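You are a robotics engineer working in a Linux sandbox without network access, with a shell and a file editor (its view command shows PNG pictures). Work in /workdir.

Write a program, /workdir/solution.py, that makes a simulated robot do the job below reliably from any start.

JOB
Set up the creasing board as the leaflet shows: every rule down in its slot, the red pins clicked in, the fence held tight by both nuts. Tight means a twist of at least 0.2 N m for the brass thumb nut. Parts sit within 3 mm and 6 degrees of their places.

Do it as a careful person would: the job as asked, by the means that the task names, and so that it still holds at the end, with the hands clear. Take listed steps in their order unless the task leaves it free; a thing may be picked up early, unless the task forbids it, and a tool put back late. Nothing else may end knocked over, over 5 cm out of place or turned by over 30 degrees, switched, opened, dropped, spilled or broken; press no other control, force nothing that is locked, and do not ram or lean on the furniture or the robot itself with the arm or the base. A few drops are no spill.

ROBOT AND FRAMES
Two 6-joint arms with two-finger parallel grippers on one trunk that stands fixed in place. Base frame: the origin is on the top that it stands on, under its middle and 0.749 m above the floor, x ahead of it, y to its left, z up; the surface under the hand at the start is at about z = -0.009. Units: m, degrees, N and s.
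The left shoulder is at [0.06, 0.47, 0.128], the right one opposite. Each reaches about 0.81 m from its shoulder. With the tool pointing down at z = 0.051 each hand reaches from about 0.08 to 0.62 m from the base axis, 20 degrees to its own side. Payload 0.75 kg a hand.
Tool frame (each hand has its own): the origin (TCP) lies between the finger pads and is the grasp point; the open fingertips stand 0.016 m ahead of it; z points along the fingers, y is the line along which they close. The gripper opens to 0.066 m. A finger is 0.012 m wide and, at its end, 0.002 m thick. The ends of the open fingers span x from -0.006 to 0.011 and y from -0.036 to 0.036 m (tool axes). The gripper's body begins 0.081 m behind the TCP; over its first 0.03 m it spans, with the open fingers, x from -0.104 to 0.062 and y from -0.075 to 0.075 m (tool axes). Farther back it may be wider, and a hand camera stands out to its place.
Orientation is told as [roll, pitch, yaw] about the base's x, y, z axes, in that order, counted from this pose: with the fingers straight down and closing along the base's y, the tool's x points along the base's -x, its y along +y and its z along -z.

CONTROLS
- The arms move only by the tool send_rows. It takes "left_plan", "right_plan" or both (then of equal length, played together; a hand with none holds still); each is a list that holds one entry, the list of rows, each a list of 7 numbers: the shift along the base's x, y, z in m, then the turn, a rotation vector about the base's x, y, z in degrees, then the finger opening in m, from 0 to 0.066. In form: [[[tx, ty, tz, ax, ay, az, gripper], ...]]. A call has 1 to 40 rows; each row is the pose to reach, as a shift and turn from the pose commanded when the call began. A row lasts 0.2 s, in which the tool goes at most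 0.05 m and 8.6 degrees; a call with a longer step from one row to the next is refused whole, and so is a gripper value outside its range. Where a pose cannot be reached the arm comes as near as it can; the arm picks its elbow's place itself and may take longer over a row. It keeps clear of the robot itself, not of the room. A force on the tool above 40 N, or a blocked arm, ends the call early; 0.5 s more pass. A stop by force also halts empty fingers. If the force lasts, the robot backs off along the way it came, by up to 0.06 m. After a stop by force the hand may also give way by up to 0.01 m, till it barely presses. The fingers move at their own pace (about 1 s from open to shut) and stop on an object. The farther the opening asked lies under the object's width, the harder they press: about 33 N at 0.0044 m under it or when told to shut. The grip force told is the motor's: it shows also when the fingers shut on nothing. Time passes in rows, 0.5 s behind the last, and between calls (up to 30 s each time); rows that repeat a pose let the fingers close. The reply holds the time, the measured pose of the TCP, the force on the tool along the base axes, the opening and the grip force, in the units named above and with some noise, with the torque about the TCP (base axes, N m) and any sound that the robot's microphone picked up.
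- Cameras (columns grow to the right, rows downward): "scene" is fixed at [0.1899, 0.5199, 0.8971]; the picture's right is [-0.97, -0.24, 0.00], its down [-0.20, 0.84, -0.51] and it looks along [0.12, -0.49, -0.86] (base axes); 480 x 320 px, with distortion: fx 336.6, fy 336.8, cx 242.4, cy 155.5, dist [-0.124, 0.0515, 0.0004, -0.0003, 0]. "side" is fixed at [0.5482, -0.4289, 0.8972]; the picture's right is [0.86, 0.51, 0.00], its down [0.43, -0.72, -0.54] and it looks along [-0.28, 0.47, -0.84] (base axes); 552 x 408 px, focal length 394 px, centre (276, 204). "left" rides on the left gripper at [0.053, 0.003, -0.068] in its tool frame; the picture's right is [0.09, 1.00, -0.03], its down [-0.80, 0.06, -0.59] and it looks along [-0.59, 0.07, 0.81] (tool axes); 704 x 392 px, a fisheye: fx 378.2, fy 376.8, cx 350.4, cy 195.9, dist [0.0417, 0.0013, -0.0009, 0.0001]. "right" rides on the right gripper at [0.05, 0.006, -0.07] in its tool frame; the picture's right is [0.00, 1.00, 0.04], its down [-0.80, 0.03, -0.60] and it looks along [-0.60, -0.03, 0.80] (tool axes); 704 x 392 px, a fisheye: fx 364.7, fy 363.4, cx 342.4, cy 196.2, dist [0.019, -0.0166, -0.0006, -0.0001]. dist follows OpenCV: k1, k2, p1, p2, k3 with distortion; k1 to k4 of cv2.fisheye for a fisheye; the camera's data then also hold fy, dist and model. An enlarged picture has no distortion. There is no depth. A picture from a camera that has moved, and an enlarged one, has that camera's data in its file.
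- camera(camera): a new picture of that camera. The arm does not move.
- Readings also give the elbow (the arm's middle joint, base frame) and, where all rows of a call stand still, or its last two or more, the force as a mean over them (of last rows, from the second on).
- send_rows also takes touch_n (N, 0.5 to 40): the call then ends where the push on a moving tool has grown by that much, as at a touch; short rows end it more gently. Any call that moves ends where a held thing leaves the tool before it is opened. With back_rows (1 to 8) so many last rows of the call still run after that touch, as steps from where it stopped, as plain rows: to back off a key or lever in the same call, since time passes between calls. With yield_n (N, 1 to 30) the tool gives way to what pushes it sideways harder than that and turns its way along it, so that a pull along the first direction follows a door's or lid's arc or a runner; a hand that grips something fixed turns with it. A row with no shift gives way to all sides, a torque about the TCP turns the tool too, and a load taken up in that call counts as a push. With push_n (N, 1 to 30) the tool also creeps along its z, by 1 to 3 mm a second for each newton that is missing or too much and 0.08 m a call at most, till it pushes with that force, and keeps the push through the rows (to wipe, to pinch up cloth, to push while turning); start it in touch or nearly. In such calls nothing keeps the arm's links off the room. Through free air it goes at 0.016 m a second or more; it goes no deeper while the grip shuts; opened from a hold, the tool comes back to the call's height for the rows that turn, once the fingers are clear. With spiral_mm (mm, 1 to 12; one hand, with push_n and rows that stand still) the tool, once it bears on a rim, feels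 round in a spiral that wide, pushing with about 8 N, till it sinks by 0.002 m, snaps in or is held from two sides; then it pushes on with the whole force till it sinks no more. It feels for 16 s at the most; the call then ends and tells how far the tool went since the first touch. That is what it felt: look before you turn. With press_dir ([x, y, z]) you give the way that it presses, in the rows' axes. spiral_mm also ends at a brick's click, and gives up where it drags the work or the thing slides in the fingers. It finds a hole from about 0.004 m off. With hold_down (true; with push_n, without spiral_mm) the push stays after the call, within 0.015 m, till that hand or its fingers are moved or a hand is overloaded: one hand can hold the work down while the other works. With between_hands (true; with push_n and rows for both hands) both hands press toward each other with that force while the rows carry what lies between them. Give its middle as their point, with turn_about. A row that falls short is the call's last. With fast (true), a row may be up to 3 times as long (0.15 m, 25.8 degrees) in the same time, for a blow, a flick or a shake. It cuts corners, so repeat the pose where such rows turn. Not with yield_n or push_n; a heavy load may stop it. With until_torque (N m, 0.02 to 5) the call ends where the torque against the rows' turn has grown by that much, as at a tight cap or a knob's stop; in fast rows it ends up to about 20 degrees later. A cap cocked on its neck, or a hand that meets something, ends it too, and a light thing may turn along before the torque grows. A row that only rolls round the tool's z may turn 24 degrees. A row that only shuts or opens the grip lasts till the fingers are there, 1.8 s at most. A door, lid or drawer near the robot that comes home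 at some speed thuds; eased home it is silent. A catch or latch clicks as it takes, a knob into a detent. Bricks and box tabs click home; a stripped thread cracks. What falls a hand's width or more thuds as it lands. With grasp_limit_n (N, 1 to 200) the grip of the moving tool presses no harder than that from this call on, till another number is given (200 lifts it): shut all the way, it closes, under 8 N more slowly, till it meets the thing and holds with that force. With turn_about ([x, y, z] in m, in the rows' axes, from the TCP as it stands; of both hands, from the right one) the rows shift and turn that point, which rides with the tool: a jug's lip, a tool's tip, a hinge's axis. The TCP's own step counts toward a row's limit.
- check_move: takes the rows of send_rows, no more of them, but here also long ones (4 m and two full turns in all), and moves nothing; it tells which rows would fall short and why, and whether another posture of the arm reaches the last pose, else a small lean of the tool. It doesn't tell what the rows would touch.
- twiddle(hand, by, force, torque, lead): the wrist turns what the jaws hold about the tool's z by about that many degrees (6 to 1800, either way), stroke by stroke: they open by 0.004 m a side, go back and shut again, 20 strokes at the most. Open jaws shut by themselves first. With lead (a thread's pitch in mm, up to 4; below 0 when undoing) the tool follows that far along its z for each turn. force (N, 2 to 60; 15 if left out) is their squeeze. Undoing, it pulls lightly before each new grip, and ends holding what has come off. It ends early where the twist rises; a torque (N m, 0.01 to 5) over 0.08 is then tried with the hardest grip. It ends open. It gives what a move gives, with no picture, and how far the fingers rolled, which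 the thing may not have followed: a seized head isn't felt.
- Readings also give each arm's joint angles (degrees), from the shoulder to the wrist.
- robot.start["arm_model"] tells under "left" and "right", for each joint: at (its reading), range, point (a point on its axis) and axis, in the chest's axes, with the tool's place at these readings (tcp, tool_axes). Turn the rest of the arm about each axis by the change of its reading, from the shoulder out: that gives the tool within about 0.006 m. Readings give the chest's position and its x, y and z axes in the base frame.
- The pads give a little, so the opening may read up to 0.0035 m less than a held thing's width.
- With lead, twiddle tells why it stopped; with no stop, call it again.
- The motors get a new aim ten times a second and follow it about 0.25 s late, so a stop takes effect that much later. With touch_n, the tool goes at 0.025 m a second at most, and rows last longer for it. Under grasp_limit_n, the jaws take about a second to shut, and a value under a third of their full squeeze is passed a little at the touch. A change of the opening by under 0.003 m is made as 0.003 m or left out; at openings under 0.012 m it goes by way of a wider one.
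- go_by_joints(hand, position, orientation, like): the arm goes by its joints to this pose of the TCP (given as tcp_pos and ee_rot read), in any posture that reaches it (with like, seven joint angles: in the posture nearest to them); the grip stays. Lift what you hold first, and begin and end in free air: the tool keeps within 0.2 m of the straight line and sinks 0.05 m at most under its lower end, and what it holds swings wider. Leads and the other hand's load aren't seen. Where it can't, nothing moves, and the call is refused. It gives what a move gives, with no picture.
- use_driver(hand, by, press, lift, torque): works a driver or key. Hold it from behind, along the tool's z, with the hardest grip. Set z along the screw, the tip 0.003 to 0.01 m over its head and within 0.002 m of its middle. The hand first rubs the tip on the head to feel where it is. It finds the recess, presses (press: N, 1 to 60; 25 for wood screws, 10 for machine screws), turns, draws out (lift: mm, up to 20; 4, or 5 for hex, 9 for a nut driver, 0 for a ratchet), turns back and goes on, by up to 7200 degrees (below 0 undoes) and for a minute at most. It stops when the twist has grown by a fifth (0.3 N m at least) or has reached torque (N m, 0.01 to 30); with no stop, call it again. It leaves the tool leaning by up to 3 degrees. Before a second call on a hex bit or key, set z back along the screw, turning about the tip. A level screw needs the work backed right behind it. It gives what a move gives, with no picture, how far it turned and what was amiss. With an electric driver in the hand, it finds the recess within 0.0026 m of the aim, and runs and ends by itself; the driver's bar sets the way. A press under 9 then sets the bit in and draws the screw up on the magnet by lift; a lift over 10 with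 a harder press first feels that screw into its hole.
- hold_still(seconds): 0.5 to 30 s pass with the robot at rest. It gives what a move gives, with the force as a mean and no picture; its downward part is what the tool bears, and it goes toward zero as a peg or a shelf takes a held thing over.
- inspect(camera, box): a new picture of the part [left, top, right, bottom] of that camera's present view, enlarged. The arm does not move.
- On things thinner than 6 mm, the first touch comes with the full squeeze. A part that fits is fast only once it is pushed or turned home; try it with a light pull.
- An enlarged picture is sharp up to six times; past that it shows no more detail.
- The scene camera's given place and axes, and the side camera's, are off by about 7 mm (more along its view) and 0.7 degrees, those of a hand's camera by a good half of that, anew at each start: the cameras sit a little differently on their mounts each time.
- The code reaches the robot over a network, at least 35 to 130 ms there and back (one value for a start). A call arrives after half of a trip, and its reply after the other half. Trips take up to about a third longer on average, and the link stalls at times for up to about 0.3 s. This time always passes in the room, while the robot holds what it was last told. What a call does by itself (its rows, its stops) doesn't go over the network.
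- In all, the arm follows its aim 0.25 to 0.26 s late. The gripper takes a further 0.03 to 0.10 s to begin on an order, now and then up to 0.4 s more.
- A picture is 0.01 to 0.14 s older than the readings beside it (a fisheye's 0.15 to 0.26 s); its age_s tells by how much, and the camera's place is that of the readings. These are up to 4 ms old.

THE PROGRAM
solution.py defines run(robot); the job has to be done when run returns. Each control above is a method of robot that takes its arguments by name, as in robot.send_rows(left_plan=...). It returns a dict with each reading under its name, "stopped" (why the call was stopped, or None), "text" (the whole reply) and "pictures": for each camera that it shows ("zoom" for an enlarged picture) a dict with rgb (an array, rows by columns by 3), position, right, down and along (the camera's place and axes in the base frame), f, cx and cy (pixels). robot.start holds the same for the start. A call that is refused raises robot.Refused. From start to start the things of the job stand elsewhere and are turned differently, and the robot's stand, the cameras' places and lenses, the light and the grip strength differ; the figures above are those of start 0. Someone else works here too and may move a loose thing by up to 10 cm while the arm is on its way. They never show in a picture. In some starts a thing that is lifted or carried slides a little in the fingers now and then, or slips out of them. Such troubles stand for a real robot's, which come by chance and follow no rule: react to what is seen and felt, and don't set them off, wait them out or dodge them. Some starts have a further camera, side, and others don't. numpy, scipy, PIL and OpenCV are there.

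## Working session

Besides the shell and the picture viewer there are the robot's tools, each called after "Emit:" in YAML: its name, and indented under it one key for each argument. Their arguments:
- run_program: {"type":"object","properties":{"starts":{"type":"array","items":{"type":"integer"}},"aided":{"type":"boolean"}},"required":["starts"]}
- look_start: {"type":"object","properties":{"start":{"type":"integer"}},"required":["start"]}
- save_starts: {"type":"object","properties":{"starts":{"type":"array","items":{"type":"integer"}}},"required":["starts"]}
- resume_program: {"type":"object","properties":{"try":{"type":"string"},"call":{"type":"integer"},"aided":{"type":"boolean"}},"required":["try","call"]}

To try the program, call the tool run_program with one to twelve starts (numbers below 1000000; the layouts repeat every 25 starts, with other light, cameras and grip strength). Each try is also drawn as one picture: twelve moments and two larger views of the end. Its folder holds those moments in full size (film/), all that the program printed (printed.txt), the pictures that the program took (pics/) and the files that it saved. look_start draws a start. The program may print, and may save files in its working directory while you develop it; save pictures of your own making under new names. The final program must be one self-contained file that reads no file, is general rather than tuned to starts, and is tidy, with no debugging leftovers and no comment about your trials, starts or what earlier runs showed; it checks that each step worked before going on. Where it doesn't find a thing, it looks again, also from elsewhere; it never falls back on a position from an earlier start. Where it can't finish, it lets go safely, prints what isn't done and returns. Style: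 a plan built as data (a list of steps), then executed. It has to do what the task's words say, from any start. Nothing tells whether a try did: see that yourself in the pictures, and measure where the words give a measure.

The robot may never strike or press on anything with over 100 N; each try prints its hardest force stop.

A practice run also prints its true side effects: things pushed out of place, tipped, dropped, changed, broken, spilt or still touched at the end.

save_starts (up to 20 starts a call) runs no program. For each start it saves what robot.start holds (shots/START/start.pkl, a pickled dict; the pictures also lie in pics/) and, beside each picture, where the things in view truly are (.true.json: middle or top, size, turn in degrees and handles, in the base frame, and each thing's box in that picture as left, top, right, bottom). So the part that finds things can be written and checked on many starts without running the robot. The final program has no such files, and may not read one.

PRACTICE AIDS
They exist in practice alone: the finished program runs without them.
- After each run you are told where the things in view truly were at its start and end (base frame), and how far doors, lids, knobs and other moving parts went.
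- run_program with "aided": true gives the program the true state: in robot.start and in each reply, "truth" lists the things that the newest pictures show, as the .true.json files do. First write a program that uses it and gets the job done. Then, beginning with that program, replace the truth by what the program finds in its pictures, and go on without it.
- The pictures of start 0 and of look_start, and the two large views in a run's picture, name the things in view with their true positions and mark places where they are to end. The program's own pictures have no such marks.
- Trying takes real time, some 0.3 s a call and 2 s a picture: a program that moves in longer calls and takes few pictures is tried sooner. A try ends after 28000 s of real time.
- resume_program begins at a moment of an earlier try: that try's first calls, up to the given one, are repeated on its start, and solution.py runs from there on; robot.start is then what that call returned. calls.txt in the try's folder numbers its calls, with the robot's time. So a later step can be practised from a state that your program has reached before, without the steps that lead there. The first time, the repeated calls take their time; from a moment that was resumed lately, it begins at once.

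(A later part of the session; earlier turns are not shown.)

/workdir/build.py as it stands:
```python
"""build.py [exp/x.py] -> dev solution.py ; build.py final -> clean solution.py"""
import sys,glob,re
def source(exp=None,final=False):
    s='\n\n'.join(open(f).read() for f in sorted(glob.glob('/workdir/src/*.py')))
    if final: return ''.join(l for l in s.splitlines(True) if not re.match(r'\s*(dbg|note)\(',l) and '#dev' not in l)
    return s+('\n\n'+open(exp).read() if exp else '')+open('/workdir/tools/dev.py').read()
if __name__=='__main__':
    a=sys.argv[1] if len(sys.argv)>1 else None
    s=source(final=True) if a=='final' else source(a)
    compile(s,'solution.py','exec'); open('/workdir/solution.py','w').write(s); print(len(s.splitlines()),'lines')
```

```bash
cd /workdir; cat src/45_parts.py; cat tools/fin.py tools/tru.py tools/_w2.py
```

```text
# --------------------------------------------------------------------------------- the loose parts

UPRIGHT, ON_SIDE, ON_HEAD = np.eye(4), turn(X, 90), turn(X, 180)
SURFACES = mm(0, 16, 18, 36)


def polygon(radius, z, sides=20, x=0):
    """The corners of a level, regular polygon with a side towards y; measures in millimetres."""
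    angles = (np.arange(sides) + 0.5) * 2 * np.pi / sides
    return MM * np.c_[x + radius * np.sin(angles), radius * np.cos(angles), np.full(sides, z)]


def rectangle(half_x, half_y, z):
    return np.array([mm(x * half_x, y * half_y, z) for x, y in ((1, 1), (-1, 1), (-1, -1), (1, -1))])


def loop_edges(loop):
    return np.vstack([segment(start, end, unit(loop.mean(0) - (start + end) / 2), int(np.sqrt(norm(end - start) / 0.0007)))
                      for start, end in zip(loop, np.roll(loop, -1, 0))])


@dataclass(eq=False)
class Hold:
    """A way to hold a part: the tool's pose in the part's frame, and how awkward that is.

    Only a hold from above can set a part upright. Any other lists its takes: the holds by which
    the other hand can take the part over.
    """
    tool: np.ndarray
    width: float
    cost: float
    takes: tuple


def holds(pads, width, leans, cost=0.0, takes=()):
    """The holds that have the middle of the finger pads at this pose and lean about the closing line."""
    return [Hold(pads @ turn(Y, lean) @ shift(-PAD), width * MM, cost, takes) for lean in leans]


@dataclass(eq=False)
class Kind:
    """A kind of part. Its frame stands upright in the middle of its bulk, as the part is to end."""
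    name: str
    solids: list
    rims: list
    shade: object
    least_shade: float
    period: int
    rests: list
    holds: list
    contrast: object = any_colour

    def __post_init__(self):
        self.radius = norm(np.vstack(self.solids), axis=1).max()
        self.half = np.vstack(self.solids).max(0)
        self.symmetries = [turn(Z, yaw) for yaw in range(0, 360, self.period)]
        self.is_bar = self.period == 180

    def alike(self, pose):
        """The poses that look the same as this one. A bar on its side does not show where its top is."""
        flips = [UPRIGHT, ON_HEAD] if self.is_bar and abs(pose[2, 2]) < 0.7 else [UPRIGHT]
        return [pose @ symmetry @ flip for flip in flips for symmetry in self.symmetries]

    def at(self, pose):
        return [apply(pose, solid) for solid in self.solids]

    def gap_below(self, pose, table):
        """How far the part's foot is over the nearest of the heights at which things rest."""
        return min(apply(pose, np.vstack(self.rims + self.solids[:1]))[:, 2].min() - table - SURFACES, key=abs)

    def edges(self, eye):
        """The silhouette, and the rims of the end face that is turned to the eye."""
        ahead = unit(-eye)
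        axes = np.linalg.svd(ahead[None])[2][1:]

        def flatten(points):
            return np.float32(1000 * (points - eye) @ axes.T / ((points - eye) @ ahead)[:, None])

        loops = [solid[cv2.convexHull(flatten(solid), returnPoints=False)[:, 0]] for solid in self.solids]
        edges = np.vstack([loop_edges(loop) for loop in loops])
        inside = [[cv2.pointPolygonTest(hull, point, True) for point in flatten(edges[:, :3])] for hull in map(flatten, loops)]
        rims = [loop_edges(rim) for rim in self.rims if (eye[2] - rim[0, 2]) * np.sign(rim[0, 2]) > 0.2 * norm(eye)]
        return np.vstack([edges[np.max(inside, 0) < 0.1]] + rims)

    def mask(self, picture, pose):
        return np.any([picture.silhouette(solid) for solid in self.at(pose)], 0) & (picture.hidden == 0)


LEANS = (0, -8, 8, -15, 15, -22, 22, -30, 30)
SLIGHT_LEANS = (0, -10, 10)
HANDS_APART = 24


def bar_holds(length, width, height, top_grip, side_grip, offsets):
    """The holds of a bar that stands or lies on its side; the grips are the pads' heights over its middle."""
    ways = [way for x in offsets for way in holds(hand(mm(x, 0, top_grip), 0), width, LEANS, abs(x))]
    for x in np.unique(np.minimum([HANDS_APART, 38, 54], length / 2 - 5)):
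        takes = [take for yaw in (0, 180) for take in holds(hand(mm(min(x - HANDS_APART, 0), 0, top_grip), yaw), width, LEANS)]
        takes = [take for take in takes if x > HANDS_APART or take.tool[0, 2] > -0.3]
        for yaw in (0, 180):
            ways += holds(ON_SIDE @ hand(mm(x, 0, side_grip), yaw), height, SLIGHT_LEANS, x / 4, takes)
    return ways


def knob_holds(width, top_grip, side_grip, bottom_grip):
    """The holds of a round part that stands, lies or is upside down; the grips are places along its axis."""
    def from_above(yaw):
        return holds(turn(Z, yaw) @ hand(top_grip, 0), width, LEANS)

    def from_side(yaw):
        pads, takes = flat(side_grip, yaw) @ turn(Y, 90), from_above(yaw - 90) + from_above(yaw + 90)
        return [way for roll in (0, 180) for way in holds(pads @ hand(0 * X, roll), width, SLIGHT_LEANS, takes=takes)]

    from_below = holds(shift(bottom_grip), width, SLIGHT_LEANS, takes=from_side(-90) + from_side(90))
    return from_above(0) + from_side(0) + from_below


def rule_kind(name, length):
    rims, bevels = ([rectangle(length / 2 / MM, y, side * z) for side in (1, -1)] for y, z in ((0.4, 12), (1, 11.3)))
    ways = bar_holds(length / MM, 2, 24, 6.5, 2, [0])
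    rests = [ON_SIDE, turn(Y, heading([length, 0.02])) @ ON_SIDE, turn(X, 55)]
    return Kind(name, [np.vstack(rims + bevels)], rims, greyness, 15, 180, rests, ways, mostly_grey)


def pin_kind():
    rims = [polygon(6.9, 9.3), polygon(7, -10)]
    head = np.vstack(rims + [polygon(6.2, 10)])
    shank = np.vstack([polygon(3, -10, 12), polygon(3, -17.5, 12), polygon(1.8, -20, 12)])
    ways = knob_holds(14, mm(0, 0, 3.5), mm(0, 0, -5), mm(0, 0, -6))
    end_to_end = [way for roll in (-90, 90) for way in holds(turn(Y, 90) @ hand(mm(5, 0, 0), roll), 30, SLIGHT_LEANS, 20)]
    rests = [UPRIGHT, ON_SIDE, turn(X, 60), turn(X, 120)]
    return Kind("red pin", [head, shank], rims, redness, 20, 15, rests, ways + end_to_end)


def nut_kind():
    disc, boss = [polygon(13.5, z, 12) for z in (7, -3)], [polygon(6.5, z) for z in (-3, -7)]
    rims = disc + boss[1:] + [polygon(3.35, z, 12) for z in (7, -7)]
    ways = knob_holds(26, mm(-3, 0, 1.5), mm(0, 0, 1), mm(0, 0, 1.5))
    return Kind("thumb nut", [np.vstack(disc), np.vstack(boss)], rims, brassiness, 26, 30, [UPRIGHT, ON_HEAD, ON_SIDE], ways)


def fence_kind():
    rims = [rectangle(100, 12, z) for z in (9, -9)] + [polygon(4.4, z, 12, x) for x in (-60, 60) for z in (9, -9)]
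    ways = bar_holds(200, 24, 18, 1, 3, (0, -20, 20, -40, 40))
    ways += holds(ON_HEAD @ hand(MM * Z, 0), 24, SLIGHT_LEANS, takes=[way for way in ways if way.takes and way.tool[0, 3] > 0.03])
    rests = [turn(Y, slope) @ rest for slope in (0, 8) for rest in (UPRIGHT, ON_SIDE)]
    return Kind("fence", [np.vstack(rims[:2])], rims, blueness, 17, 180, rests, ways)


RULES = {LONG: rule_kind("long rule", LONG), MEDIUM: rule_kind("medium rule", MEDIUM), SHORT: rule_kind("short rule", SHORT)}
PIN, NUT, FENCE = pin_kind(), nut_kind(), fence_kind()


def fit_part(pictures, kind, guess, leeway):
    """Fits a part near a guess and, if that fits poorly, also farther from it."""
    def attempt(leeway):
        start = likeliest(pictures, kind.contrast, kind.edges, guess, leeway)
        return fit_edges(pictures, kind.contrast, kind.edges, guess, leeway, (5, 4, 4), start)

    near = attempt(leeway)
    far = attempt(3.5 * leeway) if near.support < 0.7 else near
    return far if far.support > near.support + 0.1 else near


def blob_at(picture, kind, point):
    """The mask of the patch of the part's colour that lies nearest to a point, or None."""
    shade = picture.channel(kind.shade) * (picture.hidden == 0)
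    scale = picture.focal / norm(point - picture.eye)
    shade = cv2.GaussianBlur(shade, (0, 0), 0.0003 * scale)
    near = picture.silhouette(point + polygon(kind.radius / MM + 8, 0)) > 0
    if near.sum() < 50:
        return None
    low, high = np.percentile(shade[near], [25, 96])
    mask = np.uint8(shade > max((max(low, 0) + high) / 2, 0.8 * kind.least_shade))
    brush = cv2.getStructuringElement(cv2.MORPH_ELLIPSE, (int(0.004 * scale) | 1,) * 2)
    count, labels = cv2.connectedComponents(cv2.morphologyEx(mask, cv2.MORPH_OPEN, brush))
    share = np.bincount(labels[near], minlength=count)[1:]
    return labels == 1 + share.argmax() if share.size and share.max() > (0.007 * scale) ** 2 else None


def middle_of(pictures, masks):
    """The point at which the lines of sight through the masks' middles come nearest."""
    rays = [picture.ray(np.argwhere(mask).mean(0)[::-1]) for picture, mask in zip(pictures, masks)]
    across = [np.eye(3) - np.outer(ray, ray) for ray in rays]
    return np.linalg.solve(sum(across), sum(plane @ picture.eye for plane, picture in zip(across, pictures)))


def pose_from_stereo(pictures, kind, point, table):
    """The pose of the coloured part that two pictures show near a point, or None."""
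    blobs = [blob_at(picture, kind, point) for picture in pictures]
    if any(blob is None for blob in blobs):
        return None

    def overlap(pose):
        masks = [kind.mask(picture, pose) for picture in pictures]
        return np.mean([np.count_nonzero(mask & blob) / np.count_nonzero(mask | blob) for mask, blob in zip(masks, blobs)])

    def score(fit):
        return overlap(fit.pose) + fit.support - 0.2 * (-0.007 < kind.gap_below(fit.pose, table) < -0.0022)

    middle, fits = middle_of(pictures, blobs), []
    for rest in kind.rests:
        period = kind.period if abs(rest[2, 2]) > 0.999 else 360
        guess = max((flat(middle, yaw) @ rest for yaw in range(0, period, 6)), key=overlap)
        for _ in range(4):
            masks = [kind.mask(picture, guess) for picture in pictures]
            if all(mask.any() for mask in masks):
                guess = shift(middle - middle_of(pictures, masks)) @ guess
        swing = np.degrees(0.003 / kind.radius)
        leeway = np.r_[MM + 0.04 * kind.half, np.minimum(swing, [3, 3, 9])]
        fits.append(fit_part(pictures, kind, guess, leeway))
    scores = [score(fit) - 0.05 * rank for rank, fit in enumerate(fits)]
    best = fits[np.argmax(scores)]
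    dbg('stereo', kind.name, np.array(scores), best.support, best.pose[:3, 3] * 1000, 'tilt', tilt(best.pose))
    return best.pose if overlap(best.pose) > 0.68 and max(scores) > 1.15 else None


def fit_crest(pictures, kind, pose):
    """The pose of the rule that stands, perhaps askew, in a slot, or None. Its top edge shows grey on the wood."""
    half, _, top = kind.half
    images = [cv2.GaussianBlur(picture.channel(steeliness), (0, 0), 1.2) for picture in pictures]

    def ridge(x, y, low_end, high_end):
        z = top + (low_end + high_end + (high_end - low_end) * x / half) / 2
        lines = np.stack(np.broadcast_arrays(x, y, z), -1).reshape(-1, len(x), 3)
        ridges = []
        for picture, image in zip(pictures, images):
            values, seen = zip(*(picture.read(image, picture.project(apply(pose, lines + mm(0, side, 0)))) for side in (0, -4, 4)))
            ridges.append((values[0] - np.maximum(values[1], values[2])) * np.all(seen, 0))
        return (np.min(ridges, 0) + 0.2 * np.mean(ridges, 0)).clip(0)

    heights = np.arange(-3, 15, 0.75) * MM
    lines = np.array(list(itertools.product(np.arange(-3, 3.1, 0.4) * MM, heights, heights)))
    line = lines[ridge(np.linspace(-0.85, 0.85, 24) * half, *lines.T[..., None]).mean(1).argmax()]
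    x = np.arange(-half - 0.005, half + 0.005, 0.0002)
    profile = ridge(x, *line)[0]
    level = np.percentile(profile[abs(x) < half], 35)
    slides = np.arange(-4, 4.01, 0.1) * MM
    covered = np.clip((half - abs(x - slides[:, None])) / 0.0015, -1, 1)
    slide = slides[(covered @ (profile.clip(0, level) - level / 2)).argmax()]
    ends = np.where(line[1:] > 0.004, line[1:] + MM, 0)
    dbg('crest', kind.name, level, slide * 1000, line * 1000) if level > 3 else 0  #dev
    if level < 6.5:
        return None
    return pose @ shift([slide, 0, top + ends.mean()]) @ turn(Y, heading([2 * half, ends[0] - ends[1]])) @ shift(-top * Z)


def bevel_clarity(picture, pose):
    """How clearly a rule, seen from its side, shows along its top the two crisp lines of a bevel. Its foot has none."""
    x, z = np.meshgrid(np.arange(-15, 15, 0.1), np.arange(9, 14.5, 0.05), indexing="ij")
    colours, _ = picture.read(picture.channel(any_colour), picture.project(apply(pose, MM * np.dstack([x, 0 * x, z]))))
    steps = norm(ndimage.gaussian_filter(colours, (15, 1.2, 0), order=(0, 1, 0)), axis=2)
    lines = ndimage.maximum_filter1d(steps - ndimage.grey_opening(steps, (1, 11)), 3)
    return np.sqrt(np.minimum(lines[:, 14:], lines[:, :-14]).max(1)).mean()


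def shows_boss(pictures, pose):
    """Whether the wall of the boss rises from the upper face of a nut that seemed upright by its outline."""
    contrasts = []
    for picture in pictures:
        facing = pose @ turn(Z, heading(apply(inv(pose), picture.eye)))
        arcs = apply(facing, [polygon(radius, z, 60)[5:25] for radius, z in ((6.5, 9), (10, 7))])
        wall, face = picture.read(cv2.blur(picture.channel(any_colour), (3, 3)), picture.project(arcs))[0]
        contrasts.append(norm(wall - face, axis=1).mean())
    dbg('boss', np.array(contrasts))
    return np.mean(contrasts) > 11


def is_countersunk(picture, hole):
    """Whether a ring of another shade lies all round the bore near this point, as it does on the fence's top."""
    middles = hole + grid(mm(-1.2, -1.2), mm(1.3, 1.3), 0.0002).reshape(-1, 1, 3)
    image = cv2.blur(picture.channel(any_colour), (3, 3))
    inner, outer = (picture.read(image, picture.project(middles + polygon(radius, 0, 60)))[0] for radius in (4.15, 4.8))
    dbg('countersink', np.percentile(norm(inner - outer, axis=2), 35, axis=1).max(), 0)
    return np.percentile(norm(inner - outer, axis=2), 35, axis=1).max() > 11
"""fin.py run: last known tilts of the parts, and all tilts at rest"""
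from rp import *
for d in sorted(glob.glob(f'/workdir/runs/{sys.argv[1]}_*')):
    L=log(d); last={}; rest={}
    for l in L:
        T=l[2].get('truth') or []
        for nm in set(t['name'] for t in T):
            v=[t.get('tilt') for t in T if t['name']==nm]
            if len(v)>=len(last.get(nm,[])): last[nm]=v
            rest.setdefault(nm,set()).update(int(round(t['tilt'],-1)) for t in T if t['name']==nm and t['centre'][2]<0.035 and 'tilt' in t)
    K=[k for k in sorted(last) if any(w in k for w in('creasing rule','side pin','thumb nut','fence'))]
    print(d[-3:],' '.join(f'{k[:3]}{last[k]}' for k in K if max(last[k])>3),'| rests',' '.join(f'{k[:3]}{sorted(rest[k]-{0})}' for k in K if 'rule' not in k)); log.cache_clear()
"""tru.py run first last word..: true poses at the pictures"""
import sys; sys.path.insert(0,'/workdir/tools')
from rp import *
r=sys.argv[1]; L=log(r); last=None
for n in range(int(sys.argv[2]),min(len(L),int(sys.argv[3])+1)):
    t=L[n][2].get('truth')
    if t and L[n][2].get('pictures'):
        s=' '.join(f"{x['name'][:9]}{[round(v*1000) for v in x['centre']]} y{x.get('yaw')} t{x.get('tilt')}" for x in t if any(w in x['name'] for w in sys.argv[4:]))
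        if s!=last: print(n,s)
        last=s
from rp import *
for d in sorted(glob.glob(f'/workdir/runs/{sys.argv[1]}*')):
    R=Run(d); lines=open(d+'/dbg.txt').read().splitlines(); out=[]; free=[]; borne=[]; wr=[]
    for l in lines+['0 STEP thumb']:
        w=l.split()
        if 'STEP thumb' in l and borne:
            print(d[-3:],tag,'free %.2f (%.2f..%.2f)'%tuple(np.percentile(free,[50,10,90])),'last',np.array(free[-4:]),'borne',np.array(borne),'net %.2f'%(max(borne)-np.median(free))); free=[]; borne=[]
        if len(w)<2: continue
        if w[1]=='close': n0=int(w[0]); wr=[]
        if w[1]=='wring': wr.append(float(w[2]))
        if w[1]=='stroke':
            a=R.A[w[2]]; tag=w[2][0]+w[3]
            if wr: borne.append(np.minimum(wr[1:],wr[:-1]).max() if len(wr)>1 else 0)
            else:
                for n in range(n0+1,int(w[0])+1): R.at(n); free.append(felt_twist(a))
    log.cache_clear()
```

```bash
cd /workdir; python3 build.py && cd tools && python3 _w2.py 049; grep -v "creep\|track" ../runs/049_start441/dbg.txt | grep -B14 -A14 "do not get down" | cut -c1-170; python3 tru.py 049_start442 0 9999 pin | tail -3
```

```text
2176 lines
437 l0 free 0.04 (-0.00..0.08) last [0.08 0.02 0.04 0.2 ] borne [0.43 0.43] net 0.39
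437 l0 free 0.03 (-0.01..0.10) last [-0.06 -0.02  0.01  0.22] borne [0.41 0.42] net 0.39
438 l0 free 0.06 (-0.01..0.10) last [0.03 0.05 0.07 0.23] borne [0.4  0.42] net 0.36
438 l0 free 0.06 (-0.01..0.10) last [0.09 0.11 0.14 0.31] borne [0.43 0.41] net 0.37
439 r1 free 0.04 (0.01..0.07) last [0.04 0.05 0.03 0.17] borne [0.36 0.4 ] net 0.36
439 l0 free 0.03 (-0.01..0.09) last [0.1  0.07 0.07 0.29] borne [0.38 0.4 ] net 0.37
440 r3 free -0.02 (-0.06..0.08) last [-0.04 -0.05  0.08  0.2 ] borne [0.02 0.03 0.47 0.12 0.41] net 0.49
440 l0 free 0.05 (0.02..0.07) last [0.05 0.04 0.08 0.28] borne [0.44 0.46] net 0.41
441 l0 free 0.04 (-0.01..0.08) last [0.05 0.05 0.12 0.25] borne [0.44 0.46] net 0.42
441 l0 free 0.04 (-0.01..0.12) last [0.04 0.03 0.15 0.25] borne [0.49 0.44] net 0.45
442 l0 free 0.02 (-0.01..0.09) last [0.01 0.05 0.01 0.18] borne [0.42 0.37] net 0.40
442 l0 free 0.04 (-0.01..0.10) last [0.05 0.03 0.08 0.27] borne [0.49 0.48] net 0.45
443 l0 free 0.05 (0.02..0.08) last [0.07 0.07 0.05 0.28] borne [0.43 0.43] net 0.38
443 l0 free 0.02 (-0.03..0.09) last [-0.05 -0.01  0.    0.21] borne [0.43 0.43] net 0.41
444 l0 free 0.04 (0.03..0.08) last [0.05 0.02 0.07 0.18] borne [0.41 0.42] net 0.38
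444 l0 free 0.04 (0.00..0.08) last [0.03 0.06 0.07 0.33] borne [0.42 0.42] net 0.38
445 l0 free 0.05 (0.03..0.08) last [0.06 0.03 0.05 0.2 ] borne [0.4  0.33] net 0.35
445 l0 free 0.05 (0.01..0.09) last [0.06 0.04 0.03 0.28] borne [0.4  0.38] net 0.35
446 l3 free -0.01 (-0.05..0.04) last [-0.03  0.05  0.16  0.3 ] borne [0.36 0.43] net 0.44
446 l0 free 0.04 (0.02..0.08) last [0.02 0.03 0.03 0.28] borne [0.42 0.41] net 0.38
447 l0 free 0.05 (0.02..0.07) last [0.1  0.07 0.11 0.29] borne [0.42 0.4 ] net 0.37
447 l0 free 0.06 (0.00..0.08) last [ 0.04 -0.    0.04  0.19] borne [0.4 0.4] net 0.34
 399 crest short rule 36.706387 -0.10 [-0.2 -1.5 -1.5]
 399 height short rule inf
 399 leg 1.48 left 0 place
 401 crest short rule 39.571236 -1.50 [-0.2  4.5  3. ]
 412 close 0.90 [ 0.23 -0.42 -0.8   0.2  -0.21  0.09]
 429 INSERT short rule 0 -0.45
 439 crest short rule 31.057951 0.30 [-0.2  -0.75 -0.75]
 439 height short rule 0.00
 439 STEP red pin
 443 leads red pin [(0.09, array([ 366.32, -100.66,   12.81])), (0.15, array([ 352.49, -208.91,   12.81]))]
 447 stereo red pin [0.88 1.71 1.05 1.61] 0.83 [ 370.95 -102.35    7.16] tilt 90.22
 447 height red pin inf
 447 leg 62.67 right 9 place
 449 hover 45 0.74 [-0.12 -0.09  0.07  0.08  0.06 -0.36]
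 458 TROUBLE the fingers do not get down beside the red pin
 472 stereo red pin [0.75 1.68 0.98 1.01] 0.79 [380.7  -94.2    7.32] tilt 90.78
 472 height red pin inf
 472 leg 34.14 right 12 place
 474 hover 56 0.92 [-0.06  0.17  0.15  0.02  0.01  0.1 ]
 484 close 12.40 [ 0.12  2.07 -0.59 -0.45  0.11  0.02]
 487 load 12.40 28 0.80 [ 0.12  0.01  0.13 -0.26 -0.37 -0.02]
 489 offered 17 0.68 [-0.69 -0.02 -0.09  0.33 -0.01  0.01]
 502 close 12.40 [-0.3   0.5   0.66  0.07  0.03 -0.19]
 508 load 12.40 21 0.75 [-0.05  0.92 -0.66 -3.57  0.19 -0.  ]
 520 INSERT red pin 0 3.58
 530 stereo red pin [1.74 0.75 0.74 1.59] 0.82 [220.72 231.46  33.67] tilt 2.92
 530 height red pin 4.70
 544    ! {'heard': 'snap'}
 546 CLICK ['snap', ''] 19
1676 red side [389, 41, 14] y-162.0 t0 red side [309, 37, 14] y-160.0 t0 pink laye[278, -407, 14] y102.0 t0
1678 red side [389, 41, 14] y-162.0 t0 red side [309, 37, 14] y-160.0 t0 pin holde[310, -100, 16] y102.0 t90
1680 red side [389, 41, 14] y-162.0 t0 red side [309, 37, 14] y-160.0 t0 pink laye[278, -407, 14] y102.0 t0Traceback (most recent call last):
  File "/workdir/tools/_w2.py", line 3, in <module>
    R=Run(d); lines=open(d+'/dbg.txt').read().splitlines(); out=[]; free=[]; borne=[]; wr=[]
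  File "/workdir/tools/rp.py", line 48, in __init__
    s.r=r; s.L=log(r); s.R=Replay(r); s.N=notes(r); c=[n for n in notes(cal or r) if 'errors' in n][-1]
                                                      ~~~~~~~~~~~~~~~~~~~~~~~~~~~~~~~~~~~~~~~~~~~~~^^^^
IndexError: list index out of range
```

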